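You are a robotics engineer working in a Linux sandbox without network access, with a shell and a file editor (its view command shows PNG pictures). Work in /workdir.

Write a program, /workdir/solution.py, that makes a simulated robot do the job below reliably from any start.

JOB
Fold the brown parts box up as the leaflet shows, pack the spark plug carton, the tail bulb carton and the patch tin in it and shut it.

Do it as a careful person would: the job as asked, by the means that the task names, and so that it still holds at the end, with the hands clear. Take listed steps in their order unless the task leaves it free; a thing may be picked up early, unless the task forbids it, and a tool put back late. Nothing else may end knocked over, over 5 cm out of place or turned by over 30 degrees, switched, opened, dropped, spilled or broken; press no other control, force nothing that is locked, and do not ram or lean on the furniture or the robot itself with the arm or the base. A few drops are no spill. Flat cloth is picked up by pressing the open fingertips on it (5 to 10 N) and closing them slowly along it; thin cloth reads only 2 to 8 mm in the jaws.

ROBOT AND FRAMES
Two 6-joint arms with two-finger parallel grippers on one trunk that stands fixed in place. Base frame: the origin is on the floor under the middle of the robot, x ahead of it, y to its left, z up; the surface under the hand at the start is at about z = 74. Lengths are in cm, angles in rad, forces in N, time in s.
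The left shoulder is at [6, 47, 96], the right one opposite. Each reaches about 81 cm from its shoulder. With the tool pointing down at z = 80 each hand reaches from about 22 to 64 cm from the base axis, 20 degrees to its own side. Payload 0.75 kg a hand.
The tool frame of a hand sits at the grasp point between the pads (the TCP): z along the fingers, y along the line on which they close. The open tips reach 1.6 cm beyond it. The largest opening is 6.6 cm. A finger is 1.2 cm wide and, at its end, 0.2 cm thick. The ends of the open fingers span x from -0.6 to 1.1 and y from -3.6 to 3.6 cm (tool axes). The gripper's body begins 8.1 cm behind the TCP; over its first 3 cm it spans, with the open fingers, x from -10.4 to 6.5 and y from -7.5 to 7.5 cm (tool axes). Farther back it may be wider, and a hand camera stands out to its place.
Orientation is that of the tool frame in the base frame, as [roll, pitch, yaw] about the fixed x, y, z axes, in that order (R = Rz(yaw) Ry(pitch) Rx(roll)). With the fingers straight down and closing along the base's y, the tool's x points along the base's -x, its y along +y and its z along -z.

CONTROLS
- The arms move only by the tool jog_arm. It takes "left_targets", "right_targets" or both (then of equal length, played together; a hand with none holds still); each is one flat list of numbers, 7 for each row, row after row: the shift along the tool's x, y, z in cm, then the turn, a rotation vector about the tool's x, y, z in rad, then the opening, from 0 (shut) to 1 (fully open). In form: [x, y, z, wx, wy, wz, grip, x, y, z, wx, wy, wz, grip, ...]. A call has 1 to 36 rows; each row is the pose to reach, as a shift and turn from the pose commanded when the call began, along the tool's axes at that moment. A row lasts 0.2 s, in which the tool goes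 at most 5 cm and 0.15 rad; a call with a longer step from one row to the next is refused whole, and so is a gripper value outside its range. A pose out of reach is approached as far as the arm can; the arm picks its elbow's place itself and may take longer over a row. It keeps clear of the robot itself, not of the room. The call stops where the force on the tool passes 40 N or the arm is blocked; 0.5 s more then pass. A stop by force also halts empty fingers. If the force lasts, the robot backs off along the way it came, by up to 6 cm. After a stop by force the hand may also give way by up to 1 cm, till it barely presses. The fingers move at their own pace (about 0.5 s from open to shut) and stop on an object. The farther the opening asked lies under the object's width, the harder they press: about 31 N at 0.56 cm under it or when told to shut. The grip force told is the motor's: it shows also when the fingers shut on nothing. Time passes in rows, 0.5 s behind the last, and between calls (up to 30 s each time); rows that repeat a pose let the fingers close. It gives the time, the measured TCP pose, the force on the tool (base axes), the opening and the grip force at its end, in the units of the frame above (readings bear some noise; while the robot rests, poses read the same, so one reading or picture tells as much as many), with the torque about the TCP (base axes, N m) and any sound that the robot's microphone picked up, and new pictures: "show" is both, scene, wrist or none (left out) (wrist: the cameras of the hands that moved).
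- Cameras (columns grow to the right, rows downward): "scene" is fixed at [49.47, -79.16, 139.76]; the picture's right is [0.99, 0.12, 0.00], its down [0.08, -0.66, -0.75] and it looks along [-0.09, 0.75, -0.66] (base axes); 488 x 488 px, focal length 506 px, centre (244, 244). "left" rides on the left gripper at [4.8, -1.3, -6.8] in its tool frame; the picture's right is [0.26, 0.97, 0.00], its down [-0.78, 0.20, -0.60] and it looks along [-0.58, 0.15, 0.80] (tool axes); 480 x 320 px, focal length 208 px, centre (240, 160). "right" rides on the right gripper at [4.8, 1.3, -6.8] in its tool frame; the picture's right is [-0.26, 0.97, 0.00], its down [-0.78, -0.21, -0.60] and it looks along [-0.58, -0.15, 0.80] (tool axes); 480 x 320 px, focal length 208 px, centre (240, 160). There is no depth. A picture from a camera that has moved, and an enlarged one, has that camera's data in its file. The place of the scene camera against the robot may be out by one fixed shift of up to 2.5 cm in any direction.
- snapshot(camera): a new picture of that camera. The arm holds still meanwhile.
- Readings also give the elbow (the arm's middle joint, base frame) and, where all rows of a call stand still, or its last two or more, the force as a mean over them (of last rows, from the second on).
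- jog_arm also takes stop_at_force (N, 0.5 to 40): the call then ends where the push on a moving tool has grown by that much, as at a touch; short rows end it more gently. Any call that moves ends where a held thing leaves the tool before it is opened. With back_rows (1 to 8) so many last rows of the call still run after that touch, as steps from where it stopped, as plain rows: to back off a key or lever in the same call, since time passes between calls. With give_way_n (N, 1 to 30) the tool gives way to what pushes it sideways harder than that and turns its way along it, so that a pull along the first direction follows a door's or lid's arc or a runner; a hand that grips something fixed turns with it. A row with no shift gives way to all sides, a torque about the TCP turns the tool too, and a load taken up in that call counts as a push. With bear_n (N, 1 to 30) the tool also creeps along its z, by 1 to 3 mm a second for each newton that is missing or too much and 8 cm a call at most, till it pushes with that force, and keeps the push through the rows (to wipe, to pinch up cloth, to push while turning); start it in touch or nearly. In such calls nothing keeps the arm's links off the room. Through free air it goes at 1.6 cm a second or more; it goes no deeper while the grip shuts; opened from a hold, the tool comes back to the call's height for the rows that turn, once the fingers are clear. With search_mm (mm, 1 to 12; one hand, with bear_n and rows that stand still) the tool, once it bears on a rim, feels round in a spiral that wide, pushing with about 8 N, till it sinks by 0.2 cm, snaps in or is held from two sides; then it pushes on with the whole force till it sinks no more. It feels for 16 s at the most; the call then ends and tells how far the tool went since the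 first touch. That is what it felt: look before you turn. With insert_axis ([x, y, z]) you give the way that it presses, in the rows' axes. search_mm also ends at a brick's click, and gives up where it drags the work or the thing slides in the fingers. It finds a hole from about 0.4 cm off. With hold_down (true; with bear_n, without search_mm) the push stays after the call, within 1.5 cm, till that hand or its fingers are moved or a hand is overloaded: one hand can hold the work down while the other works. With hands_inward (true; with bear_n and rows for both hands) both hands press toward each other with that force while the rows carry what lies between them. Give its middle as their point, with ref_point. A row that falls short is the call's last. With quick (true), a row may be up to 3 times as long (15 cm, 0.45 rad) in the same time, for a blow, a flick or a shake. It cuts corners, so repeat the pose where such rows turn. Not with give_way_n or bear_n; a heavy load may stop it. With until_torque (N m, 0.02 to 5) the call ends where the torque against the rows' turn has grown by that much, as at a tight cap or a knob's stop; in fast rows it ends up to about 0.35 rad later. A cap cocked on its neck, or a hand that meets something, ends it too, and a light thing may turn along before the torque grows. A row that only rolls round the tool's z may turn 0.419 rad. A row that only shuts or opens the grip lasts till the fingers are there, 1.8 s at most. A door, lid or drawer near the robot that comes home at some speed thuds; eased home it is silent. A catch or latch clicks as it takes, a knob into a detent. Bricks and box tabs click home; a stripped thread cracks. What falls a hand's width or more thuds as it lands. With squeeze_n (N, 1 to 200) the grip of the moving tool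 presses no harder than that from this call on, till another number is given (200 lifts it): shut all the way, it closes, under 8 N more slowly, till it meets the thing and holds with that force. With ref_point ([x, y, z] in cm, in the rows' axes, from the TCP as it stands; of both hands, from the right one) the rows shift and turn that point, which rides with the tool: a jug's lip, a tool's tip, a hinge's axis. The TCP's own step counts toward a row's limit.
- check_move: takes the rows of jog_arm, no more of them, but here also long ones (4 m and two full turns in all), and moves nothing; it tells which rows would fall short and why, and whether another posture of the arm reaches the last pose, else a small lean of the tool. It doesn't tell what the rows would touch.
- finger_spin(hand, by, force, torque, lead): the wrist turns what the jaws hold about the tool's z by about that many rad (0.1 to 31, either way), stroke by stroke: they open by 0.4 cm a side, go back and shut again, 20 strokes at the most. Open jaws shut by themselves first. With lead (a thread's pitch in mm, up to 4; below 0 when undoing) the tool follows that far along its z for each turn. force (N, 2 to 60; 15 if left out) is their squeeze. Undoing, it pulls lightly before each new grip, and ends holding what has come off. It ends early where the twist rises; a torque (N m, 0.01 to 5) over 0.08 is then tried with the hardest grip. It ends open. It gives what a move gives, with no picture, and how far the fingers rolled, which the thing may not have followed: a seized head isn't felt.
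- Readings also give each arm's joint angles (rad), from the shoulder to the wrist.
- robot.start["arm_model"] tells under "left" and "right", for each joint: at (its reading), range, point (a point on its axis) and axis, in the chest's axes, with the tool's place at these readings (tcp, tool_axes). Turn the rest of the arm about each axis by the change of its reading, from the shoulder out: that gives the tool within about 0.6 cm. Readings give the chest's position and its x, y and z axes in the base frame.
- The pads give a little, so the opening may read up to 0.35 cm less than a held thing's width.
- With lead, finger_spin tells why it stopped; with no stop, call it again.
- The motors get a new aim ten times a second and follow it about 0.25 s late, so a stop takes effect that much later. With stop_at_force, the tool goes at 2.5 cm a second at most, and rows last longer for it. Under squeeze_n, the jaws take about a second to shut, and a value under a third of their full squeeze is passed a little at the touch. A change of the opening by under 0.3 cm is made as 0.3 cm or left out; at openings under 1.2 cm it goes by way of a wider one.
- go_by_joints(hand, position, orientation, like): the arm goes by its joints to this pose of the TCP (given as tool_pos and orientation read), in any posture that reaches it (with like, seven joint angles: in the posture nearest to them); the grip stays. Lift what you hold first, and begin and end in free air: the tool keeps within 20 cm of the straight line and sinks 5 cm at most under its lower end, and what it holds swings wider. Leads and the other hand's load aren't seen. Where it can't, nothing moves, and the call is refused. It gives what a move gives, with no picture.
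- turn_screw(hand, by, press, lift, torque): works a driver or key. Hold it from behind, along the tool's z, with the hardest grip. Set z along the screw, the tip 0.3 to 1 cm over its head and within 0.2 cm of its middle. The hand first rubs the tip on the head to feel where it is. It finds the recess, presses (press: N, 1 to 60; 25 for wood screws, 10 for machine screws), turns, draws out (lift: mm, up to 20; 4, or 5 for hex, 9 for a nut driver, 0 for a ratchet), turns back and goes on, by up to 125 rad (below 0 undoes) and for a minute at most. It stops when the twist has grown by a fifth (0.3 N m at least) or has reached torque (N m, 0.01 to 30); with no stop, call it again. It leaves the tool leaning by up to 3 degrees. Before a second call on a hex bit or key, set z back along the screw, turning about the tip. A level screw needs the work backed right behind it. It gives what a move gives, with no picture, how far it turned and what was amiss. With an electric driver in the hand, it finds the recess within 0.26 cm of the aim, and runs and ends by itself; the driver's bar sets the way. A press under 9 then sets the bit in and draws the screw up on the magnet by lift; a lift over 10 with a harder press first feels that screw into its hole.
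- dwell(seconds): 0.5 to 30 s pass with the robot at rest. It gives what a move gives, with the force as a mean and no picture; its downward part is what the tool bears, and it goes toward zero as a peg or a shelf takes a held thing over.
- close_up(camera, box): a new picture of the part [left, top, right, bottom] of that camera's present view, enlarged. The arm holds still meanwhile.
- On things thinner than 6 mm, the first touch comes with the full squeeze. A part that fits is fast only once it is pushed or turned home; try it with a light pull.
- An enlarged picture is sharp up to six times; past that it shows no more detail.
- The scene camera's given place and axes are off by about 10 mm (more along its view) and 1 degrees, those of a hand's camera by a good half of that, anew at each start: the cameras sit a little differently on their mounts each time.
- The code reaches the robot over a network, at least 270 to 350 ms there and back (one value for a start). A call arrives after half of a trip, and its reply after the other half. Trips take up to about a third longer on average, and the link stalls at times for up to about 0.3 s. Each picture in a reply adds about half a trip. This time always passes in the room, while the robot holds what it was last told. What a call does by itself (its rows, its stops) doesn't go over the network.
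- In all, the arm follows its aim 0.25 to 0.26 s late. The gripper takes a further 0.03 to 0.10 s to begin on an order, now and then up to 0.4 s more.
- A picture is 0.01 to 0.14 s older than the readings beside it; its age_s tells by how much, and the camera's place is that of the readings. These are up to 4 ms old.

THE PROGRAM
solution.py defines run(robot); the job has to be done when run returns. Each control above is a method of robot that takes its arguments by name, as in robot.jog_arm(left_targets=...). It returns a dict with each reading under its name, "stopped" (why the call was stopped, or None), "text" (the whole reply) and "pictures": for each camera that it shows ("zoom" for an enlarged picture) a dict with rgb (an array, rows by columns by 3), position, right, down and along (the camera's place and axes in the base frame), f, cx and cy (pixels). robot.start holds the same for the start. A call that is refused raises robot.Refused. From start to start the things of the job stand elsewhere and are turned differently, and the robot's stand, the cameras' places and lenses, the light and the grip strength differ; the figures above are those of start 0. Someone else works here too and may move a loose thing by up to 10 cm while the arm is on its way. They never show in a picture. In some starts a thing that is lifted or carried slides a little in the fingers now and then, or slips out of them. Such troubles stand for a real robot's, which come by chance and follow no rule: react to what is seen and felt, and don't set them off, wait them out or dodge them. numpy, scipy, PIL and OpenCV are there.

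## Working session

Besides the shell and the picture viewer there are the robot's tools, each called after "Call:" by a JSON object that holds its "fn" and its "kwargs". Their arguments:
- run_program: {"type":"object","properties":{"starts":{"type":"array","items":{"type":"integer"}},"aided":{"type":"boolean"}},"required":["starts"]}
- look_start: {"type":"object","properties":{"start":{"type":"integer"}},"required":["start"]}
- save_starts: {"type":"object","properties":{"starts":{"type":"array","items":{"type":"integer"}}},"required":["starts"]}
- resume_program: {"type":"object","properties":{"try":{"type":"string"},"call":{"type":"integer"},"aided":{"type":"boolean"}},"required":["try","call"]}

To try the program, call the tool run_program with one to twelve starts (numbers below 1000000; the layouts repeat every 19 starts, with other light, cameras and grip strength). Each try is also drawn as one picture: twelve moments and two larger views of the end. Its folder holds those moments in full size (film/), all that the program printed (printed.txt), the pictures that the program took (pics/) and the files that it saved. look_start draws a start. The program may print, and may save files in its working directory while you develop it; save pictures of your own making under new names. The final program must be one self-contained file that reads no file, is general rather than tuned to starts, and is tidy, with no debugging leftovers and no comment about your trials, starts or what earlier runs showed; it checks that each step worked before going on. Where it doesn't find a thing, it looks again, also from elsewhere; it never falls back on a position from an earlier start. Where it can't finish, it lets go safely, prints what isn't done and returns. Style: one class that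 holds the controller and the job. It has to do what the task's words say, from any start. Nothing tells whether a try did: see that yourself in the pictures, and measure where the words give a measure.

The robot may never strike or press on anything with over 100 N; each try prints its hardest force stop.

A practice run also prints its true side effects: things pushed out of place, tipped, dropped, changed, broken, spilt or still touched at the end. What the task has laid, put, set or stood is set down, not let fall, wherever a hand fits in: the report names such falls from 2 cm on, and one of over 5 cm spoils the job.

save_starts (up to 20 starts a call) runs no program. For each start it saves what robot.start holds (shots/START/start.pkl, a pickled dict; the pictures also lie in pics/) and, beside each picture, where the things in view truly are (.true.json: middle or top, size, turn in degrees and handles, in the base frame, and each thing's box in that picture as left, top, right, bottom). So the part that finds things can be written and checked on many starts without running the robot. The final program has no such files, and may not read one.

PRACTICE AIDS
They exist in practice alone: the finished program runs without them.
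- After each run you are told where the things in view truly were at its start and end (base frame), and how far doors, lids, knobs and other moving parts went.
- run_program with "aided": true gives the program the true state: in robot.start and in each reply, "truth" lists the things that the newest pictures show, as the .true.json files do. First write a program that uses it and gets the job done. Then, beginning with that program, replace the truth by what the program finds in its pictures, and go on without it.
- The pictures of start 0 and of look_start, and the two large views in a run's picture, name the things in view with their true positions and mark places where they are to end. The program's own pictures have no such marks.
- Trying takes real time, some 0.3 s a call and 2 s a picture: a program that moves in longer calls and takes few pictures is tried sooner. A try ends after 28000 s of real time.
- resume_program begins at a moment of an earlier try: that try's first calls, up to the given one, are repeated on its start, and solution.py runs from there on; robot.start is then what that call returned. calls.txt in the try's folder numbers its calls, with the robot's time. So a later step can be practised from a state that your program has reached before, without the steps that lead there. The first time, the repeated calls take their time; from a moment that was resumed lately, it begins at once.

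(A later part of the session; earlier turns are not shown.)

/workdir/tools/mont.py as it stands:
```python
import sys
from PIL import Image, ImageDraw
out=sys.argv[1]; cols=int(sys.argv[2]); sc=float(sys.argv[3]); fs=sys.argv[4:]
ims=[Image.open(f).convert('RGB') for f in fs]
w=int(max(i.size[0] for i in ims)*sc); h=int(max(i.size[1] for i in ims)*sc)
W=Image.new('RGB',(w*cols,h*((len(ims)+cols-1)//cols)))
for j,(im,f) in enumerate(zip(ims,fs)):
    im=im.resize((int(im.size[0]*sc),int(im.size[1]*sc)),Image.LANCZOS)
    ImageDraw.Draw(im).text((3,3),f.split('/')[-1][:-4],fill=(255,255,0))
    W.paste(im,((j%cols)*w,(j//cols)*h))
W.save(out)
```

```bash
cd /workdir; cat src/b_sight.py src/d_vision.py; cat dev/h.py dev/x2.py dev/x3.py
```

```text
# ----------------------------------------------------------------------------------------------- pictures

# hue: OpenCV range; vivid: least saturation and chroma; slot: X in the box
Thing = namedtuple("Thing", "size hue vivid slot")
THINGS = {
    "patch tin": Thing(vec(7.5, 4.6, 2.0), (50, 88), (25, 12), 4.3),
    "tail bulb carton": Thing(vec(5.8, 2.8, 2.6), (98, 125), (45, 22), -5.0),
    "spark plug carton": Thing(vec(8.5, 2.4, 2.4), (17, 34), (155, 22), -.8),
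}
SLOT_Y = 1.4
GRIP_HEIGHT = 1.0                                            # of the fingertips over a thing's underside
CARRY_HEIGHT = 3.5                                           # of that underside over the table


def estimate(residuals, spread, start=None, weight=1.0, rounds=3):
    """Robust Gauss-Newton fit of values expected within spread of zero. Returns them and their information."""
    values = np.zeros(len(spread)) if start is None else start
    for _ in range(rounds):
        misses = residuals(values)
        slopes = np.array([residuals(values + step) - misses for step in np.diag(spread * 1e-4)]) * 1e4
        weighted = slopes * weight / (1 + misses ** 2)
        information = weighted @ slopes.T + np.eye(len(spread))
        values = values - spread * np.linalg.solve(information, weighted @ misses + values / spread)
    return values, information / np.outer(spread, spread)


def shifted(camera, error):
    return camera[0] + error[:3], rotation(error[3:]) @ camera[1]


def project(view, camera, points):
    """The pixels and depths of points."""
    seen = (points - camera[0]) @ camera[1]
    return seen[..., :2] / np.maximum(seen[..., 2:], .5) * view.focus + view.centre, seen[..., 2]


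def sight_lines(view, camera, pixels):
    """The direction through each pixel, per unit of depth."""
    return np.c_[(pixels - view.centre) / view.focus, np.ones(len(pixels))] @ camera[1].T


def look_up(image, pixels, outside=0):
    """The values of a one-channel image at a table of pixels."""
    return cv2.remap(image, pixels.astype("f4"), None, cv2.INTER_LINEAR, borderValue=outside)


def placed(frames, panels, points, moved=True):
    return np.einsum("nij,nj->ni", frames[0][panels], points) + frames[1][panels] * moved


def board_depths(frames, origin, lines):
    """How far each of the lines from the origin goes until it meets a panel."""
    depths = np.full(len(lines), np.inf)
    for panel, rot, shift in zip(PANELS.values(), *frames):
        start, ways = (origin - shift) @ rot, lines @ rot
        edges = np.roll(panel.outline, -1, 0) - panel.outline
        normals = edges[:, ::-1] * (1, -1) / norm(edges, axis=1)[:, None]
        normals = np.r_[np.c_[normals, np.zeros(len(edges))], [UP, -UP]]
        limits = np.r_[(normals[:-2, :2] * panel.outline).sum(1), BOARD, 0]
        rates = ways @ normals.T + 1e-12
        reach = (limits - normals @ start) / rates
        entry = np.where(rates < 0, reach, 0).max(1)
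        depths = np.where(entry < np.where(rates > 0, reach, np.inf).min(1), np.minimum(depths, entry), depths)
    return depths


def silhouette(view, camera, frames, whole=False):
    """The rim samples that bound the box in a picture, with their pixels, normals and pixels per cm.
    The whole of it includes the inner edges, which stand out against farther parts of the box."""
    points = placed(frames, RIM.panel, RIM.point)
    pixels, depths = project(view, camera, points)
    index = np.flatnonzero((depths > 4) & (pixels > 2).all(1) & (pixels < vec(*view.tint.shape[::-1]) - 3).all(1))
    points, pixels, scale = points[index], pixels[index], view.focus / depths[index]
    along = project(view, camera, points + .02 * placed(frames, RIM.panel[index], RIM.along[index], False))[0] - pixels
    outward = RIM.outward[index] + np.outer(RIM.point[index, 2] / BOARD * 2 - 1, UP)
    outward = project(view, camera, points + .02 * placed(frames, RIM.panel[index], outward, False))[0] - pixels
    normals = along[:, ::-1] * (1, -1) / (norm(along, axis=1)[:, None] + 1e-9)
    normals *= np.sign((normals * outward).sum(1))[:, None]
    beyond = np.min([board_depths(frames, camera[0], sight_lines(view, camera, pixels + normals * gap * scale[:, None]))
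                     for gap in (.02, .45)], 0) - depths[index]
    free = (norm(along, axis=1) > .005 * scale) & (beyond > 1.2 if whole else np.isinf(beyond))
    return Record(index=index[free], pixels=pixels[free], normals=normals[free], scale=scale[free],
                  points=points[free], inner=np.isfinite(beyond[free]))


def find_edges(view, camera, frames, reach):
    """The edges of brown board in a picture, within reach (cm) of where the silhouette is expected."""
    rim = silhouette(view, camera, frames)
    if not len(rim.index):
        return Record(index=rim.index, pixels=rim.pixels, normals=rim.normals, scale=rim.scale, visible=0)
    radius = np.clip(reach * rim.scale, 2.5, 30)[:, None]
    steps = np.arange(-np.ceil(radius.max()) - 3, radius.max() + 3.1, .5)
    line = rim.pixels[:, None] + rim.normals[:, None] * steps[:, None]
    tint, brown, hidden = look_up(view.tint, line), look_up(view.brown, line), look_up(view.hidden, line, 1)
    steps = steps[6:-6]
    fall = np.maximum(tint[:, 4:-8] - tint[:, 8:-4], 0) * (brown[:, :-12] > .5) * (brown[:, 12:] < .5)
    best = (fall * np.exp(-.5 * (steps / radius) ** 2) * (abs(steps) <= radius)).argmax(1)
    weights = (fall * (abs(steps - steps[best, None]) <= 1)) ** 2
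    offsets = weights @ steps / (weights.sum(1) + 1e-9)
    rows = np.arange(len(best))
    found = (fall[rows, best] > .15 * view.contrast) & (np.maximum(hidden[rows, best], hidden[rows, best + 12]) < .1)
    return Record(index=rim.index[found], pixels=(rim.pixels + rim.normals * offsets[:, None])[found],
                  normals=rim.normals[found], scale=rim.scale[found],
                  visible=(hidden[:, len(steps) // 2:len(steps) // 2 + 13].max(1) < .1).sum())


def align(views, pose, folds, spreads, reaches):
    """Fits the box's pose, some of its folds and the cameras' errors to the edges in the views.
    spreads: those of the pose, of the folds by name, and of each view's camera."""
    pose_spread, fold_spreads, camera_spreads = spreads
    first = 3 + len(fold_spreads)
    spread = np.concatenate([pose_spread, list(fold_spreads.values()), *camera_spreads])

    def state(values):
        changed = {name: folds[name] + change for name, change in zip(fold_spreads, values[3:])}
        cameras = [shifted(view.camera, error) for view, error in zip(views, values[first:].reshape(-1, 6))]
        return pose + values[:3], {**folds, **changed}, cameras

    def misses(values):
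        *box, cameras = state(values)
        frames = panel_frames(*box)
        return np.concatenate([
            ((project(view, camera, placed(frames, RIM.panel[found.index], RIM.point[found.index]))[0] - found.pixels)
             * found.normals).sum(1) / (.4 + found.scale * max(.04, reach / 5))
            for view, camera, found in zip(views, cameras, edges)])

    values = np.zeros(len(spread))
    for reach in reaches:
        *box, cameras = state(values)
        edges = [find_edges(view, camera, panel_frames(*box), reach) for view, camera in zip(views, cameras)]
        values, information = estimate(misses, spread, values, weight=.2)
    matched = (abs(misses(values)) < 2).sum()
    pose, folds, cameras = state(values)
    doubt = np.sqrt(np.diag(np.linalg.inv(information)))
    return Record(pose=pose, folds=folds, cameras=cameras, matched=matched, information=information,
                  share=matched / max(1, sum(found.visible for found in edges)),
                  doubt=doubt[:3], fold_doubt=dict(zip(fold_spreads, doubt[3:])))


def agreement(view, pose, folds, shifts):
    """For each shift of the box, how many points on both sides of its silhouette agree with the picture."""
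    rim = silhouette(view, view.camera, panel_frames(pose, folds))
    some = slice(None, None, len(rim.index) // 150 + 1)
    across = np.c_[rim.normals[some], np.zeros(len(rim.index[some]))] @ view.camera[1].T
    score = np.zeros(len(shifts))
    for side in (-1, 1) if len(across) else ():
        pixels, depths = project(view, view.camera, rim.points[some] + .6 * side * across + shifts[:, None])
        score -= side * (look_up(view.evidence, pixels) * (depths > 2)).sum(1) * some.step
    return score


def support(views, cameras, pose, folds):
    """How much more of the box's edges is borne out by the views than not. Edges that overlap count once."""
    score, frames = 0, panel_frames(pose, folds)
    for view, camera in zip(views, cameras):
        rim = silhouette(view, camera, frames, whole=True)
        if len(rim.index):
            line = rim.pixels[:, None] + (rim.normals * rim.scale[:, None])[:, None] * np.linspace(-.4, .4, 11)[:, None]
            light, brown, hidden = look_up(view.light, line), look_up(view.brown, line), look_up(view.hidden, line, 1)
            inner = (np.ptp(light[:, 2:-2], 1) / .24).clip(0, 1) * np.minimum(brown[:, 0], brown[:, -1])
            edge = np.where(rim.inner, inner, brown[:, 2] - brown[:, -3]).clip(0, 1)
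            crowd = np.exp(-.5 * (cdist(rim.pixels, rim.pixels) / (.35 * rim.scale[:, None])) ** 2).sum(1)
            score += (2 * edge - 1) / crowd @ (hidden[:, 2:-2].max(1) < .1)
    return score


def search(views, pose, folds, span, turn):
    """The pose within span (cm) and turn (degrees) at which the box's silhouette fits the views best."""
    for spacing in (1.5, .5):
        grid, turns = (step * np.arange(-(most // step), most // step + 1)
                       for most, step in ((span, spacing), (turn, 3 * spacing)))
        shifts = np.array([(x, y, 0) for x in grid for y in grid])
        scores = np.array([sum(agreement(view, pose + angle * UP, folds, shifts) for view in views) for angle in turns])
        angle, shift = np.unravel_index(scores.argmax(), scores.shape)
        pose, span, turn = pose + shifts[shift] + turns[angle] * UP, 1.5, 4.5
    return pose


def fit_thing(view, thing, floor):
    """Fits the thing's shape to each patch of its colour in a view. Returns pairs of misfit (cm) and pose."""
    hue, saturation, _ = cv2.split(cv2.cvtColor(view.balanced, cv2.COLOR_RGB2HSV))
    mask = ((thing.hue[0] <= hue) & (hue <= thing.hue[1]) & (saturation > thing.vivid[0])
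            & (np.ptp(view.balanced, 2) > thing.vivid[1]))
    count, labels = cv2.connectedComponents(cv2.dilate(mask.astype("u1"), np.ones((7, 7), "u1")))
    corners = np.array([(x, y, z) for x in (-.5, .5) for y in (-.5, .5) for z in (0, 1)]) * thing.size
    ways = np.array([polar(1, angle) for angle in range(0, 360, 10)])
    found = []
    for label in range(1, count):
        patch = np.argwhere((labels == label) & mask)[:, ::-1].astype(float)
        line = sight_lines(view, view.camera, patch.mean(0)[None])[0]
        depth = (TABLE + floor + thing.size[2] / 2 - view.camera[0][2]) / min(line[2], -1e-3)
        middle, scale = view.camera[0] + line * depth, view.focus / depth
        if len(patch) < .5 * thing.size[1] * thing.size[2] * scale ** 2 or not (20 < middle[0] < 80 and abs(middle[1]) < 65):
            continue
        farthest = patch[(patch @ ways.T).argmax(0)]
        covered = look_up(view.hidden, (farthest + 3 * ways)[None], 1)[0] > .5

        def misses(values):
            points = corners @ about_z(rad(heading + values[2])).T + vec(*(middle[:2] + values[:2]), TABLE + floor)
            gaps = (project(view, view.camera, points)[0] @ ways.T).max(0) - (farthest * ways).sum(1) + values[3]
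            return np.where(covered & (gaps > 0), 0, gaps) / (1 + .1 * scale)

        fits = []
        for heading in (0, 45, 90, 135):
            values = estimate(misses, vec(3, 3, 30, .4), rounds=8)[0]
            fits.append((abs(misses(values)).mean() * (1 / scale + .1) + .3 * covered.mean() + .2 / scale,
                         vec(*(middle[:2] + values[:2]), heading + values[2])))
        found.append(min(fits, key=lambda fit: fit[0]))
    return found


class Miss(Exception):
    """A step did not come off."""


# turn from the blank's bearing, distance beyond it, height, spin, tilt, roll
SWEEP = ((0, -12, 22, 0, 15, 0), (8, -4, 15, 55, 10, 0), (4, -4, 13, 60, 5, 30), (0, 0, 12, 10, 35, 0),
         (-6, 0, 15, -50, 15, 0), (-4, 0, 13, -55, 5, -30), (0, -8, 11, 5, 5, 0), (0, -4, 20, 0, 10, 0))


    # -------------------------------------------------------------------------------------------- vision

    def body(self, arm):
        """Spheres that cover an arm."""
        now, half = self.measured(arm), self.opening(arm) / 2
        tool = [((0, 0, -20), (0, 0, -11), 4), ((0, -7, -9.5), (0, 7, -9.5), 2.2), ((-8, 0, -11), (3, 0, -11), 2.5),
                ((-8, 0, -11), (-9, 0, -12), 4), ((5, 0, -8), (4, 0, -10), 1.8),
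                ((.3, half, 1), (0, half + 1.5, -8), 1.2),
                ((.3, -half, 1), (0, -half - 1.5, -8), 1.2)]
        bars = [(arm.shoulder - 12 * UP, arm.shoulder, 7), (arm.shoulder, now.crook, 4), (now.crook, now.elbow, 4.5),
                (now.elbow, now.wrist, 4), *((now.pos + now.rot @ a, now.pos + now.rot @ b, r) for a, b, r in tool)]
        return np.array([(*point, radius) for start, end, radius in bars
                         for point in np.linspace(start, end, int(1.5 * norm(end - start) / radius) + 2)])

    def camera_of(self, view, errors=None):
        """Where a view was taken from, given the arm's joint offsets and eye error, or the scene camera's error."""
        if view.arm is None:
            return shifted(view.given, self.scene_error if errors is None else errors)
        errors = np.r_[view.arm.offsets, view.arm.eye] if errors is None else errors
        read, true = links(view.arm.shoulder, view.joints), links(view.arm.shoulder, view.joints + errors[:6])
        place, axes = shifted(((view.given[0] - read.pos) @ read.rot, read.rot.T @ view.given[1]), errors[6:])
        return true.pos + true.rot @ place, true.rot @ axes

    def view_of(self, picture, arm=None):
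        """A picture with its camera and with what it shows of brown board."""
        axes = Rotation.from_matrix(np.stack([picture["right"], picture["down"], picture["along"]], 1)).as_matrix()
        view = Record(arm=arm, joints=arm and self.joints(arm), focus=picture["f"],
                      centre=vec(picture["cx"], picture["cy"]) - .5,
                      given=(self.mirror * picture["position"], self.mirror[:, None] * axes))
        view.camera = self.camera_of(view)
        rgb = cv2.GaussianBlur(picture["rgb"].astype("f4"), (0, 0), .7)
        hidden = np.zeros(rgb.shape[:2], "u1")
        spheres = np.concatenate([self.body(other) for other in self.arms])
        for (pixel, depth), radius in zip(zip(*project(view, view.camera, spheres[:, :3])), spheres[:, 3]):
            if depth > 2 * radius + 1:
                cv2.circle(hidden, tuple(int(value) for value in pixel), int(radius * view.focus / depth), 1, -1)
        warmth = (rgb[..., 0] - rgb[..., 2]) / (rgb[..., 0] + rgb[..., 2] + 20)
        plain = (abs(warmth) < .1) & (rgb.mean(2) > 45) & (rgb.mean(2) < 160) & (hidden == 0)
        grey = np.median(rgb[plain], 0) if plain.sum() > 500 else vec(90, 90, 90)
        rgb *= (grey.mean() / grey).astype("f4")
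        view.balanced = np.clip(rgb, 0, 255).astype("u1")
        view.tint, view.light = rgb[..., 0] - rgb[..., 2], np.log(rgb[..., 0] + 10)
        warmth = view.tint / (rgb[..., 0] + rgb[..., 2] + 20)
        brown = (warmth > .11) & (rgb[..., 0] > rgb[..., 1]) & (warmth < .5) & (view.tint > 22)
        dark = cv2.morphologyEx(((rgb.max(2) < .55 * grey.mean()) & ~brown).astype("u1"), cv2.MORPH_OPEN,
                                np.ones((7, 7), "u1"))
        hidden |= cv2.dilate(dark, np.ones((5, 5), "u1"))
        view.brown, view.hidden = brown.astype("f4"), hidden.astype("f4")
        view.contrast = np.median(view.tint[brown]) if brown.any() else 50
        view.evidence = cv2.GaussianBlur(np.where(brown, 1, view.hidden - 1).astype("f4"), (0, 0), 2)
        return view

    def hand_view(self, arm):
        return self.view_of(self.call("snapshot", camera=arm.name)["pictures"][arm.name], arm)

    def scene_view(self, around=None, radius=30):
        """A new picture of the scene camera, enlarged around a point if one is given."""
        if around is None:
            self.scene_picture = self.call("snapshot", camera="scene")["pictures"]["scene"]
            return self.view_of(self.scene_picture)
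        whole = self.view_of(self.scene_picture)
        pixel, depth = project(whole, whole.camera, around)
        size = vec(*whole.tint.shape[::-1])
        half = int(min(radius * whole.focus / depth, size.min() / 2))
        middle = np.clip(pixel, half, size - half).astype(int)
        box = [int(value) for value in (*(middle - half), *(middle + half))]
        return self.view_of(self.call("close_up", camera="scene", box=box)["pictures"]["zoom"])



# ======================================================================== practice harness
import pickle, os, sys, time, traceback
np.set_printoptions(precision=2, suppress=True, linewidth=220)
import types; sys.modules['solmod']=types.ModuleType('solmod'); sys.modules['solmod'].Way=Way; Way.__module__='solmod'
TNAME={'front':'front wall','top':'wall top','inner':'inner wall','back':'back wall','lid':'lid','flap':'lid flap'}
def short(n): return ''.join(w[0] for w in n.split()) if ' ' in n else n
def log(*a):
    with open('log.txt','a') as f: print(*a,file=f)
class Dev(BoxJob):
    verbose=True
    def __init__(s,robot):
        s.n=0; s.truth={}; s.note(robot.start); super().__init__(robot)
    def note(s,r):
        s.seen={x['name'].replace('brown parts ','').replace('box ',''):x for x in r.get('truth') or []}; s.truth.update(s.seen)
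    def call(s,control,**k):
        s.n+=1; r=super().call(control,**k); s.note(r)
        if r.get('stopped'): s.say('STOPPED',r['stopped'][:70],[r[h+'_force'] for h in('left','right')])
        for l in r['text'].split('\n'):
            if 'heard' in l or 'short' in l: s.say('NOTE',l[:120])
        return r
    def true_pose(s):
        if 'box' not in s.truth: return s.pose
        b=s.truth['box']; m=s.mirror[1]
        return vec(b['centre'][0],b['centre'][1]*m,(b['yaw'] if m>0 else 180-b['yaw'])%360)
    def tname(s,n):
        if n in TNAME: return TNAME[n]
        if ' ' not in n or 'tab' in n: return None
        h,p=n.split(' ',1); return ('right ' if (h=='near')==(s.mirror[1]>0) else 'left ')+{'wing':'lid wing'}.get(p,p)
    def true_folds(s): return {n:s.truth.get(s.tname(n),{}).get('now',0.) for n in PANELS}
    def state(s): return {k:v for k,v in s.__dict__.items() if k not in('robot','lastfit','fits')}
    def save(s,name):
        pickle.dump(s.state(),open(name+'.pkl','wb')); s.say('saved',name)
    def load(s,f): s.__dict__.update(pickle.load(open(f,'rb')))
    def ang(s):
        return ' '.join(f"{short(n)}={a:.0f}"+('' if s.tname(n) in s.seen else '?') for n,a in s.true_folds().items() if abs(a)>1.5 and not(s.locked and n not in('back','lid','flap','near wing','far wing') and abs(a-90)<(12 if n in('top','inner') else 6)))
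    def diag(s):
        if 'box' not in s.seen: return s.ang()
        e=s.true_pose(); return f"{s.ang()} box({e[0]:.1f},{e[1]:.1f},{e[2]:.0f})t{s.truth['box']['tilt']}"
    def say(s,*a): log(f"{s.n:3d}",*a)
    def look(s,arm=None,sought=None,*a,**k):
        s.fits=[]; r=super().look(arm,sought,*a,**k); s.lastfit=next(f for f in s.fits if f.pose is s.pose); t=s.true_folds(); e=s.pose-s.true_pose(); e[2]=wrapped(e[2])
        s.say('look',(sought,) if sought else (),'moved %.1f'%r,'pose',s.pose.round(1),'err',e.round(2),'share %.2f'%s.lastfit.share,[int(f.support) for f in s.fits],' '.join(f"{short(n)}={s.folds[n]:.0f}/{t[n]:.0f}" for n in PANELS if abs(s.folds[n])>3 or abs(t[n])>3)); return r
    def fit_box(s,*a):
        f=super().fit_box(*a); s.fits.append(f); return f
    def force(s,a): return (vec(*s.reply[a.name+'_force'])*s.mirror@s.box_rot()).round().astype(int)
    def work(s,plane,toe,*rows,**k):
        super().work(plane,toe,*rows,**k)
        if s.verbose: a=plane.arm; s.say('   ',a.name[0],np.array(rows[-1],float),'in',s.toe_at(plane,-1),'out',s.toe_at(plane,1),'w',s.opening(a),'sh %.1f'%s.outer_share(plane),'F',s.force(a),s.diag())
    def carry(s,name,*a,**k):
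        r=super().carry(name,*a,**k); t=s.truth.get(name); s.say('carry',name,r,s.places[name],'true',t and (t['centre'],t['yaw'],t['tilt'])); return r
    def spot(s,name,view,*a,**k):
        r=super().spot(name,view,*a,**k); t=s.truth.get(name); m=s.mirror[1]
        s.say('  spot',name,view.arm and view.arm.name,r if r is None or not t else (r.round(1),(r[:2]-vec(t['centre'][0],t['centre'][1]*m)).round(2),round(wrapped(r[2]-t['yaw']*m,180))))
        return r
    def zoom(s,*p,r=20): s.scene_view(s.from_box(*(p or (0,4,4))),r)
    def steps(s,names):
        for n in names.split():
            s.say('== ',n,'t=%.0f'%s.reply['clock']); trouble=s.attempt(getattr(s,n))
            if trouble:
                s.say('FAILED',n,trouble,s.diag()); print(s.n,'FAILED',n,trouble,s.diag()); s.zoom(r=30); return False
            s.say('done',n,s.diag()); s.save(n); print(s.n,n,end='; ')
        return True
    def withdraw(s):
        s.say('WITHDRAW',s.diag()); print(s.n,'WITHDRAW',sys.exc_info()[1],end='; '); log(''.join(l for l in traceback.format_exc().splitlines(True) if 'File' in l or l[0]!=' ')); super().withdraw()
    def finish(s):
        for arm in s.arms: s.park(arm,12)
        s.call('dwell',seconds=20); s.zoom(); s.say('END',s.diag()); print('END',s.diag())
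def resumed(robot,run,name):
    d=Dev(robot); d.load(f'/workdir/runs/{run}/{name}.pkl'); return d
def run(robot):
    d=Dev(robot)
    if d.steps('calibrate clear_table fold_sides fold_ears fold_front fold_lid_flaps raise_back pack shut'): d.finish()
def run(robot):
    d=resumed(robot,'077_start11','pack'); d.folds['near wing']=90
    if d.steps('shut'): d.finish()
```

```bash
cd /workdir; for s in 0 1 2 4 5 9 11 12 13 14 15 16; do echo "== $s"; awk '/== +fold_sides/{f=1} /== +fold_ears/{f=0} f' runs/081_start$s/log.txt | grep -E "look \('(near|far) side|done|STOPPED" | sed -E 's/pose .* share/sh/; s/moved //; s/\[[-0-9, ]*\]//' | cut -c1-150; grep "done fold_ears" runs/081_start$s/log.txt | cut -c1-120; done
```

```text
== 0
115 look ('near side',) 0.1 sh 0.98  
128 look ('near side',) 0.2 sh 0.98  ns=21/21
137 look ('near side',) 0.3 sh 0.97  ns=32/33
146 look ('near side',) 0.2 sh 0.98  ns=44/44
156 look ('near side',) 0.3 sh 0.97  ns=73/73
167 look ('near side',) 0.2 sh 0.98  ns=85/84 nfe=-12/-9 nbe=-8/-8
183 look ('far side',) 0.3 sh 0.99  ns=84/84 nfe=-10/-9 nbe=-8/-8
197 look ('far side',) 0.1 sh 0.99  ns=84/84 nfe=-10/-8 nbe=-8/-8 fs=4/3
201 STOPPED stopped in row 15 (left hand): the held thing left the tool; the comma [[0.2, 0.1, 1.5], [0.0, 0.3, 0.1]]
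207 look ('far side',) 1.1 sh 0.99  ns=84/84 nfe=-9/-8 nbe=-8/-8 fs=15/14
218 look ('far side',) 0.9 sh 0.99  ns=84/84 nfe=-9/-8 nbe=-8/-8 fs=30/30
224 STOPPED stopped in row 15 (left hand): the held thing left the tool; the comma [[0.6, -0.7, 4.1], [0.6, -0.5, -0.3]]
230 look ('far side',) 1.3 sh 0.98  ns=84/83 nfe=-9/-8 nbe=-8/-8 fs=37/37
255 look ('far side',) 0.2 sh 0.99  ns=84/83 nfe=-9/-8 nbe=-8/-8 fs=80/79
266 look ('far side',) 0.6 sh 0.97  ns=84/83 nfe=-9/-8 nbe=-8/-8 fs=83/84 ffe=-6/-4 fbe=0/-4
266 done fold_sides ns=83 nfe=-8 nbe=-8 fs=84 ffe=-4 fbe=-4 box(37.3,11.6,182)t0
340 done fold_ears ns=85 nfe=88 nbe=88 fs=84 ffe=87 fbe=88 box(37.4,1.2,179)t0
== 1
121 look ('near side',) 0.1 sh 0.98  
136 look ('near side',) 0.2 sh 0.99  ns=13/14
145 look ('near side',) 0.6 sh 0.99  ns=27/27
154 look ('near side',) 0.2 sh 1.01  ns=33/32
163 look ('near side',) 0.3 sh 1.00  ns=48/46
168 STOPPED stopped in row 21 (left hand): the held thing left the tool; the comma [[0.0, 2.4, 4.7], [-0.6, -0.2, 0.5]]
187 look ('near side',) 0.1 sh 0.99  ns=79/78
196 look ('near side',) 0.5 sh 0.99  ns=83/82 nfe=-7/-5 nbe=-5/-5
224 look ('far side',) 0.1 sh 1.00  ns=83/82 nfe=-5/-5 nbe=-5/-5
233 STOPPED stopped in row 15 (left hand): the held thing left the tool; the comma [[-1.3, 0.9, 4.7], [0.3, 0.4, 0.9]]
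239 look ('far side',) 0.5 sh 0.99  ns=82/82 nfe=-6/-5 nbe=-4/-5 fs=17/17
249 look ('far side',) 0.7 sh 0.98  ns=83/82 nfe=-5/-5 nbe=-5/-5 fs=31/31
258 look ('far side',) 0.3 sh 0.98  ns=83/82 nfe=-4/-5 nbe=-5/-5 fs=49/49
268 look ('far side',) 0.6 sh 0.98  ns=83/82 nfe=-4/-5 nbe=-5/-5 fs=80/79
278 look ('far side',) 0.6 sh 0.99  ns=83/82 nfe=-5/-5 nbe=-4/-5 fs=87/86 ffe=-14/-12 fbe=-11/-12
278 done fold_sides ns=82 nfe=-5 nbe=-5 fs=86 ffe=-12 fbe=-12 box(37.1,10.5,181)t0
364 done fold_ears ns=83 nfe=88 nbe=87 fs=87 ffe=87 fbe=88 box(37.0,-0.2,180)t0
== 2
 96 look ('near side',) 0.1 sh 0.99  
105 look ('near side',) 0.1 sh 0.99  
115 look ('near side',) 0.3 sh 0.99  ns=21/21
125 look ('near side',) 0.5 sh 1.00  ns=33/33
136 look ('near side',) 0.1 sh 1.00  ns=49/49
141 STOPPED stopped in row 21 (right hand): the held thing left the tool; the comm [[0.0, -0.2, 0.3], [-0.3, -0.6, 7.2]]
147 look ('near side',) 1.3 sh 0.99  ns=73/71
173 look ('near side',) 0.1 sh 1.00  ns=84/85 nfe=-11/-10 nbe=-10/-10
203 look ('far side',) 0.2 sh 0.99  ns=84/85 nfe=-10/-10 nbe=-10/-10
214 look ('far side',) 0.1 sh 0.99  ns=83/85 nfe=-10/-10 nbe=-10/-10 fs=11/10
225 look ('far side',) 0.5 sh 0.99  ns=82/84 nfe=-10/-10 nbe=-10/-10 fs=28/28
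236 look ('far side',) 0.0 sh 0.99  ns=82/84 nfe=-10/-10 nbe=-10/-10 fs=47/47
245 look ('far side',) 0.2 sh 1.00  ns=81/84 nfe=-10/-10 nbe=-10/-10 fs=79/78
255 look ('far side',) 0.6 sh 1.00  ns=81/84 nfe=-10/-10 nbe=-10/-10 fs=85/84 ffe=-5/-5 fbe=-6/-5
255 done fold_sides ns=84 nfe=-10 nbe=-10 fs=84 ffe=-5 fbe=-5 box(37.9,11.3,181)t0
335 done fold_ears ns=86 nfe=88 nbe=88 fs=85 ffe=88 fbe=87 box(37.6,0.4,179)t0
== 4
145 look ('near side',) 0.1 sh 1.00  
170 look ('near side',) 0.1 sh 0.99  ns=22/22
181 look ('near side',) 0.6 sh 0.99  ns=33/33
191 look ('near side',) 0.1 sh 1.00  ns=49/48
200 look ('near side',) 0.2 sh 1.00  ns=81/80
210 look ('near side',) 0.2 sh 1.00  ns=84/84 nfe=-7/-6 nbe=-6/-6
238 look ('far side',) 0.2 sh 0.99  ns=84/84 nfe=-7/-6 nbe=-5/-6
250 look ('far side',) 0.6 sh 0.98  ns=83/84 nfe=-7/-6 nbe=-5/-6 fs=12/10
261 look ('far side',) 0.6 sh 0.99  ns=83/84 nfe=-7/-6 nbe=-5/-6 fs=28/26
271 look ('far side',) 0.7 sh 0.98  ns=83/84 nfe=-7/-6 nbe=-6/-6 fs=39/36
282 look ('far side',) 0.6 sh 0.99  ns=84/84 nfe=-6/-6 nbe=-5/-6 fs=79/78
293 look ('far side',) 0.3 sh 0.99  ns=83/84 nfe=-6/-6 nbe=-5/-6 fs=84/83
293 done fold_sides ns=84 nfe=-6 nbe=-6 fs=83 box(36.2,11.1,183)t0
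376 done fold_ears ns=85 nfe=89 nbe=88 fs=83 ffe=87 fbe=88 box(36.3,0.2,181)t0
== 5
101 look ('near side',) 0.2 sh 0.98  
107 STOPPED stopped in row 15 (left hand): the held thing left the tool; the comma [[-1.4, 1.5, 6.2], [0.5, -0.2, 0.7]]
113 look ('near side',) 0.5 sh 1.00  ns=16/17
123 look ('near side',) 0.7 sh 0.98  ns=30/30
134 look ('near side',) 0.1 sh 0.98  ns=37/37
144 look ('near side',) 0.1 sh 0.99  ns=56/55
155 look ('near side',) 0.1 sh 1.00  ns=81/81
165 look ('near side',) 0.2 sh 1.00  ns=87/87 nfe=-13/-12 nbe=-12/-12
194 look ('far side',) 0.1 sh 1.00  ns=87/86 nfe=-12/-12 nbe=-11/-12
204 look ('far side',) 0.2 sh 0.98  ns=87/86 nfe=-12/-12 nbe=-11/-12 fs=5/3
213 look ('far side',) 0.8 sh 0.99  ns=87/86 nfe=-13/-12 nbe=-12/-12 fs=21/20
224 look ('far side',) 1.4 sh 0.98  ns=87/86 nfe=-12/-12 nbe=-11/-12 fs=30/30
234 look ('far side',) 0.4 sh 0.99  ns=87/86 nfe=-12/-12 nbe=-11/-12 fs=44/43
238 STOPPED stopped in row 19 (left hand): the held thing left the tool; the comma [[-1.1, -0.2, 1.8], [1.4, -0.4, -0.9]]
270 look ('far side',) 0.1 sh 0.99  ns=87/86 nfe=-12/-12 nbe=-11/-12 fs=69/68 ffe=-4/-1
280 look ('far side',) 0.5 sh 1.00  ns=87/86 nfe=-12/-12 nbe=-11/-12 fs=83/82
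280 done fold_sides ns=86 nfe=-12 nbe=-12 fs=82 box(38.0,11.5,182)t0
360 done fold_ears ns=87 nfe=88 nbe=88 fs=83 ffe=88 fbe=87 box(37.2,0.6,181)t0
== 9
 84 look ('near side',) 0.1 sh 0.99  
 94 look ('near side',) 0.2 sh 0.99  ns=21/21
115 look ('near side',) 0.1 sh 0.99  ns=34/33
124 look ('near side',) 0.1 sh 1.00  ns=51/50
135 look ('near side',) 0.4 sh 1.00  ns=81/80
146 look ('near side',) 0.0 sh 1.00  ns=86/85 nfe=-7/-8 nbe=-8/-8
162 look ('far side',) 0.1 sh 0.99  ns=86/85 nfe=-7/-8 nbe=-8/-8
176 look ('far side',) 0.4 sh 0.99  ns=85/84 nfe=-7/-8 nbe=-8/-8 fs=14/15
180 STOPPED stopped in row 15 (left hand): the held thing left the tool; the comma [[1.3, -0.8, 4.4], [0.2, 0.8, 0.2]]
186 look ('far side',) 1.0 sh 1.00  ns=85/84 nfe=-7/-8 nbe=-8/-8 fs=25/25
196 look ('far side',) 0.6 sh 0.98  ns=85/84 nfe=-7/-8 nbe=-8/-8 fs=39/37
205 look ('far side',) 0.4 sh 0.99  ns=85/84 nfe=-7/-7 nbe=-8/-8 fs=78/76
214 look ('far side',) 0.2 sh 0.97  ns=85/84 nfe=-7/-7 nbe=-8/-8 fs=85/83
214 done fold_sides ns=84 nfe=-7 nbe=-8 fs=83 box(37.2,10.5,182)t0
281 done fold_ears ns=85 nfe=88 nbe=88 fs=83 ffe=88 fbe=87 box(37.4,0.9,179)t0
== 11
 73 look ('near side',) 0.3 sh 0.99  
 85 look ('near side',) 0.2 sh 0.99  ns=22/21
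 95 look ('near side',) 0.2 sh 0.99  ns=35/34
106 look ('near side',) 0.1 sh 0.99  ns=48/48
112 STOPPED stopped in row 21 (left hand): the held thing left the tool; the comma [[-1.1, 2.1, 5.4], [0.0, 0.4, 0.8]]
118 look ('near side',) 0.7 sh 0.99  ns=76/75
129 look ('near side',) 0.3 sh 1.00  ns=87/86 nfe=-15/-14 nbe=-13/-14
146 look ('far side',) 0.1 sh 0.98  ns=87/86 nfe=-13/-14 nbe=-13/-14
157 look ('far side',) 0.2 sh 0.98  ns=87/86 nfe=-14/-14 nbe=-13/-14 fs=6/4
172 look ('far side',) 0.4 sh 0.98  ns=87/86 nfe=-14/-14 nbe=-13/-14 fs=24/24
183 look ('far side',) 1.2 sh 0.99  ns=86/86 nfe=-13/-14 nbe=-13/-14 fs=33/32
194 look ('far side',) 0.2 sh 0.97  ns=87/86 nfe=-13/-14 nbe=-13/-14 fs=51/50
205 look ('far side',) 0.4 sh 0.99  ns=87/86 nfe=-13/-14 nbe=-13/-14 fs=80/79
216 look ('far side',) 0.1 sh 0.98  ns=87/86 nfe=-13/-14 nbe=-13/-14 fs=86/86 ffe=-10/-10 fbe=-9/-10
216 done fold_sides ns=86 nfe=-14 nbe=-14 fs=86 ffe=-10 fbe=-10 box(37.7,11.2,183)t0
283 done fold_ears ns=87 nfe=88 nbe=88 fs=86 ffe=87 fbe=87 box(37.6,1.3,181)t0
== 12
 98 look ('near side',) 0.1 sh 0.98  
113 look ('near side',) 0.7 sh 0.99  ns=22/22
123 look ('near side',) 0.4 sh 0.99  ns=33/33
132 look ('near side',) 0.1 sh 0.99  ns=50/50
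142 look ('near side',) 0.2 sh 1.00  ns=80/81
151 look ('near side',) 0.4 sh 1.00  ns=84/87 nfe=-10/-12 nbe=-12/-12
181 look ('far side',) 0.1 sh 0.99  ns=87/86 nfe=-13/-12 nbe=-13/-12
197 look ('far side',) 0.1 sh 0.99  ns=86/86 nfe=-13/-12 nbe=-13/-12 fs=4/4
203 STOPPED stopped in row 15 (right hand): the held thing left the tool; the comm [[-0.3, -0.6, -0.4], [-0.5, -0.7, -0.7]]
209 look ('far side',) 0.6 sh 0.99  ns=86/86 nfe=-13/-12 nbe=-12/-12 fs=21/21
220 look ('far side',) 0.8 sh 0.98  ns=86/86 nfe=-13/-12 nbe=-12/-12 fs=34/32
230 look ('far side',) 0.0 sh 0.98  ns=86/86 nfe=-13/-12 nbe=-12/-12 fs=49/47
239 look ('far side',) 0.4 sh 0.98  ns=86/86 nfe=-13/-12 nbe=-12/-12 fs=79/78
249 look ('far side',) 0.3 sh 0.99  ns=86/86 nfe=-13/-12 nbe=-12/-12 fs=87/86 ffe=-11/-11 fbe=-11/-11
249 done fold_sides ns=86 nfe=-12 nbe=-12 fs=86 ffe=-11 fbe=-11 box(37.3,11.2,181)t0
328 done fold_ears ns=87 nfe=88 nbe=88 fs=86 ffe=88 fbe=88 box(37.0,0.4,180)t0
== 13
120 look ('near side',) 0.1 sh 0.99  
131 look ('near side',) 0.2 sh 0.99  ns=6/7
141 look ('near side',) 0.5 sh 1.00  ns=25/25
151 look ('near side',) 0.4 sh 1.00  ns=36/35
160 look ('near side',) 0.1 sh 1.00  ns=54/52
164 STOPPED stopped in row 20 (left hand): the force on the tool passed its limit  [[-3.5, 2.0, 8.8], [-0.6, -0.3, -0.7]]
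190 look ('near side',) 0.1 sh 1.00  ns=68/67
201 look ('near side',) 1.6 sh 0.99  ns=70/69
239 look ('near side',) 0.1 sh 0.99  ns=84/84 nfe=-10/-10 nbe=-10/-10
265 look ('far side',) 0.1 sh 0.99  ns=85/84 nfe=-11/-10 nbe=-11/-10
293 look ('far side',) 1.0 sh 0.98  ns=83/84 nfe=-11/-10 nbe=-11/-10 fs=15/16
304 look ('far side',) 0.8 sh 0.97  ns=83/84 nfe=-11/-10 nbe=-11/-10 fs=28/29
315 look ('far side',) 0.6 sh 0.98  ns=84/84 nfe=-11/-10 nbe=-11/-10 fs=38/38
325 look ('far side',) 0.2 sh 0.99  ns=84/84 nfe=-10/-10 nbe=-11/-10 fs=80/79
335 look ('far side',) 0.3 sh 0.98  ns=84/84 nfe=-10/-10 nbe=-11/-10 fs=85/84
335 done fold_sides ns=84 nfe=-10 nbe=-10 fs=84 box(37.2,10.4,181)t0
418 done fold_ears ns=85 nfe=88 nbe=89 fs=84 ffe=88 fbe=88 box(37.0,-0.3,180)t0
== 14
119 look ('near side',) 0.0 sh 0.99  
134 look ('near side',) 0.4 sh 0.99  ns=21/20
143 look ('near side',) 0.3 sh 0.99  ns=33/32
153 look ('near side',) 0.2 sh 1.00  ns=43/42
162 look ('near side',) 0.2 sh 0.99  ns=80/79
171 look ('near side',) 0.3 sh 0.99  ns=86/85 nfe=-7/-8 nbe=-8/-8
185 look ('far side',) 0.3 sh 1.00  ns=85/84 nfe=-8/-8 nbe=-8/-8
195 STOPPED stopped in row 15 (right hand): the held thing left the tool; the comm [[-0.6, 0.1, 0.4], [0.1, -0.1, 0.2]]
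215 look ('far side',) 0.3 sh 0.99  ns=85/84 nfe=-7/-8 nbe=-9/-8 fs=17/18
219 STOPPED stopped in row 15 (right hand): the held thing left the tool; the comm [[1.1, -0.9, -0.2], [-0.1, 0.4, 0.4]]
225 look ('far side',) 0.9 sh 0.99  ns=85/84 nfe=-8/-8 nbe=-9/-8 fs=27/27
236 look ('far side',) 0.5 sh 0.99  ns=85/84 nfe=-8/-8 nbe=-10/-8 fs=42/40
247 look ('far side',) 0.3 sh 0.98  ns=84/84 nfe=-8/-8 nbe=-11/-8 fs=80/78
256 look ('far side',) 0.3 sh 0.99  ns=84/84 nfe=-8/-8 nbe=-11/-8 fs=85/83 fbe=-4/-0
256 done fold_sides ns=84 nfe=-8 nbe=-8 fs=83 box(37.2,11.1,182)t0
338 done fold_ears ns=85 nfe=89 nbe=88 fs=84 ffe=87 fbe=88 box(37.0,0.3,180)t0
== 15
113 look ('near side',) 0.2 sh 0.99  
125 look ('near side',) 0.5 sh 0.98  ns=22/22
135 look ('near side',) 0.4 sh 0.99  ns=34/34
144 look ('near side',) 0.1 sh 0.99  ns=43/42
154 look ('near side',) 0.2 sh 0.97  ns=84/78 nfe=-10/-1
171 look ('far side',) 0.2 sh 0.98  ns=78/78
198 look ('far side',) 0.8 sh 0.98  ns=78/78 fs=12/12
209 look ('far side',) 0.9 sh 0.98  ns=78/78 fs=24/24
219 look ('far side',) 0.5 sh 0.99  ns=78/78 fs=37/37
230 look ('far side',) 0.1 sh 0.99  ns=79/78 fs=52/51
240 look ('far side',) 0.2 sh 0.98  ns=79/78 fs=79/79
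251 look ('far side',) 0.3 sh 0.98  ns=79/78 fs=86/86 ffe=-10/-10 fbe=-9/-10
251 done fold_sides ns=78 fs=86 ffe=-10 fbe=-10 box(36.9,11.1,183)t0
334 done fold_ears ns=79 nfe=88 nbe=88 fs=87 ffe=88 fbe=87 box(36.6,-0.3,181)t0
== 16
125 look ('near side',) 0.2 sh 0.99  
135 look ('near side',) 0.2 sh 0.99  ns=12/12
145 look ('near side',) 0.3 sh 1.00  ns=28/27
154 look ('near side',) 0.0 sh 1.00  ns=41/41
163 look ('near side',) 0.0 sh 0.98  ns=83/78
192 look ('far side',) 0.2 sh 0.99  ns=77/78
203 look ('far side',) 0.6 sh 0.98  ns=77/78 fs=19/20
214 look ('far side',) 0.6 sh 0.98  ns=77/77 fs=34/34
223 look ('far side',) 0.3 sh 0.99  ns=77/77 fs=51/49
232 look ('far side',) 0.4 sh 0.99  ns=77/77 fs=80/80
242 look ('far side',) 0.4 sh 0.98  ns=77/77 fs=87/86 ffe=-11/-12 fbe=-11/-12
242 done fold_sides ns=77 fs=86 ffe=-12 fbe=-12 box(36.9,11.0,181)t0
322 done fold_ears ns=78 nfe=88 nbe=88 fs=87 ffe=88 fbe=87 box(36.8,0.6,179)t0
```

```bash
cd /workdir; cat tools/fr.py; python3 tools/fr.py 16 081_start16 081_start9 2>&1 | cut -c1-170
```

```text
import re,sys
for r in sys.argv[2:]:
    on=False; o=[]
    for l in open(f'/workdir/runs/{r}/log.txt'):
        if '==' in l: on='fold_front' in l
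        if not on or not re.match(r'\s*\d+ ',l): continue
        n=l.split()[0]; g=lambda k:(re.search(r' '+k+r'=(?:-?\d+/)?(-?\d+)',l) or [0,'0'])[1]
        st=f"{g('front')}|{g('top')}|{g('inner')} s{g('ns')},{g('fs')}"
        m=re.match(r'\s*\d+\s+[lr] \[\s*(\S+)\s+(\S+)\s+(\S+).*?\] in \[\s*(\S+)\s+([-\d.]+).* w (\S+)',l)
        if m and (m[1],m[2]) in (('-1.56','8.86'),('-1.5','8.3'),('-3.7','3.8'),('-2.5','0.9'),('-0.33','0.9')): o.append(f"{n}({float(m[4]):.1f},{float(m[5]):.1f}) {st}")
        elif 'heard' in l: o.append(n+' CLICK')
        elif 'force on' in l: o.append(n+' STOP'+l.split('(')[1][0])
        elif 'WITHDRAW' in l: o.append('W')
        elif 'done' in l: o.append('done '+st)
    print(r,'; '.join(o[:int(sys.argv[1])]))
081_start16 364(-1.1,8.7) 90|22|5 s78,86; 365(-3.6,4.7) 91|21|86 s81,85; 369(-2.5,0.8) 54|16|51 s78,85; 378(-1.2,2.0) 76|6|24 s78,85; W; 426(-1.5,8.4) 72|19|50 s78,85; 42
081_start9 329(-1.2,8.8) 89|21|4 s85,83; 330(-4.0,4.7) 91|53|54 s85,85; 335(-2.4,0.8) 88|64|94 s87,87; 344(-0.7,0.6) 90|61|119 s88,88; 397(-1.3,8.0) 52|35|70 s85,83; 398(
```

```bash
cd /workdir; cat tools/ov.py | head -40; cat tools/at.py
```

```text
# ov.py run call out [name=angle ...]: overlay of the true (green) and estimated (red) model on a look's pictures
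_n=__name__; __name__='x'
exec(open('/workdir/tools/ds.py').read())
def overlay(L,states,scale=1.6):
    ims=[]
    for k,(view,f) in enumerate(zip(L.views,L.files)):
        im=cv2.resize(np.array(Image.open(f).convert('RGB')),None,fx=scale,fy=scale,interpolation=cv2.INTER_CUBIC)
        for (cams,pose,folds),col in zip(states,((0,255,0),(255,0,0))):
            rim=silhouette(view,cams[k],panel_frames(pose,folds),whole=True)
            for p,i in zip(rim.pixels,rim.inner): cv2.circle(im,tuple(int(v) for v in (p+.5)*scale),1,col if not i else (col[0],col[1],255),-1)
        ims.append(im)
    h=max(i.shape[0] for i in ims); return np.hstack([np.pad(i,((0,h-i.shape[0]),(0,0),(0,0))) for i in ims])
if _n=='__main__':
    L=next(L for L in looks(sys.argv[1]) if L.n==int(sys.argv[2]))
    f=BoxJob.fit_box(L.d,L.views,L.pose,L.true)
    Image.fromarray(overlay(L,[(f.cameras,f.pose,L.true),(f.cameras,f.pose,L.est)])).save(sys.argv[3])
    for n in L.sought: print([(a,*[int(support([v],[c],f.pose,{**f.folds,n:a})) for v,c in zip(L.views,f.cameras)]) for a in range(0,125,6)])
# at.py run call... : picture files taken by the looks that ended at these calls
import sys,glob,os
def files(run):
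    R='/workdir/runs/'+run
    calls=[int(l.split()[0]) for l in open(R+'/calls.txt') if l.split()[3] in('snapshot','close_up')]
    fs=sorted((f for f in glob.glob(R+'/pics/*.png') if not os.path.basename(f).startswith('000')),key=lambda f:int(os.path.basename(f).split('_')[0]))
    return dict(zip(calls[-len(fs):],fs))
if __name__=='__main__':
    at=files(sys.argv[1])
    print(' '.join(at[n] for c in sys.argv[2:] for n in (int(c)-1,int(c)) if n in at))
```

```bash
cd /workdir; python3 tools/ov.py 081_start16 163 /tmp/o1.png; python3 tools/ov.py 081_start15 154 /tmp/o2.png;  python3 tools/mont.py /tmp/m.png 1 0.8 /tmp/o1.png /tmp/o2.png; python3 tools/fr.py 60 081_start16 081_start9 081_start5 | fold -w 200
```

```text
[(0, 61, 22), (6, 61, 21), (12, 62, 21), (18, 63, 21), (24, 64, 21), (30, 65, 20), (36, 66, 22), (42, 66, 22), (48, 67, 21), (54, 67, 23), (60, 66, 25), (66, 63, 27), (72, 94, 30), (78, 107, 43), (84, 96, 66), (90, 94, 52), (96, 95, 53), (102, 97, 53), (108, 96, 50), (114, 94, 46), (120, 92, 46)]
[(0, 86, 23), (6, 86, 22), (12, 86, 22), (18, 85, 22), (24, 84, 21), (30, 84, 20), (36, 84, 24), (42, 84, 21), (48, 84, 23), (54, 85, 25), (60, 85, 27), (66, 85, 30), (72, 86, 32), (78, 86, 50), (84, 86, 50), (90, 86, 38), (96, 86, 32), (102, 86, 29), (108, 86, 30), (114, 86, 28), (120, 86, 24)]
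081_start16 364(-1.1,8.7) 90|22|5 s78,86; 365(-3.6,4.7) 91|21|86 s81,85; 369(-2.5,0.8) 54|16|51 s78,85; 378(-1.2,2.0) 76|6|24 s78,85; W; 426(-1.5,8.4) 72|19|50 s78,85; 427(-4.0,5.0) 91|18|84 s80,84; 4
30(-3.7,3.0) 91|29|103 s84,84; 439(-1.2,2.3) 90|60|119 s88,88; 454 CLICK; done 0|0|0 s0,0
081_start9 329(-1.2,8.8) 89|21|4 s85,83; 330(-4.0,4.7) 91|53|54 s85,85; 335(-2.4,0.8) 88|64|94 s87,87; 344(-0.7,0.6) 90|61|119 s88,88; 397(-1.3,8.0) 52|35|70 s85,83; 398(-3.5,3.8) 86|40|84 s85,85; 401
(-2.3,0.8) 89|46|108 s86,86; 411(-0.7,0.6) 90|60|119 s88,88; 450(-1.3,8.0) 52|36|71 s85,83; 451(-3.4,3.8) 84|40|86 s86,86; 453 STOPr; W; 487(-1.3,8.2) 53|35|70 s85,83; 488(-3.5,4.2) 85|39|82 s85,84; 4
90 STOPr; W; 511(-1.2,8.2) 53|36|71 s85,83; 512(-1.9,5.5) 67|36|78 s86,86; W; 519 STOPr; 548(-1.3,8.4) 54|36|71 s85,83; 549(-3.2,4.5) 85|34|84 s85,84; 551 STOPr; W
081_start5 442(-1.3,8.7) 90|5|21 s87,83; 443(-3.8,4.3) 91|54|58 s87,85; 446(-2.8,1.0) 88|64|91 s87,87; 456(-0.7,0.7) 90|64|115 s88,88; 494(-1.4,7.9) 52|38|69 s87,83; 495(-3.6,3.8) 83|44|82 s87,87; 498
(-2.3,0.6) 88|47|106 s89,89; 507(-0.6,0.7) 90|60|119 s89,89; 541 STOPr; W; 557 STOPr; W; 592(-1.5,8.4) 51|36|69 s87,83; 593(-3.5,4.3) 85|38|80 s87,84; W; 610 STOPr; W
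```

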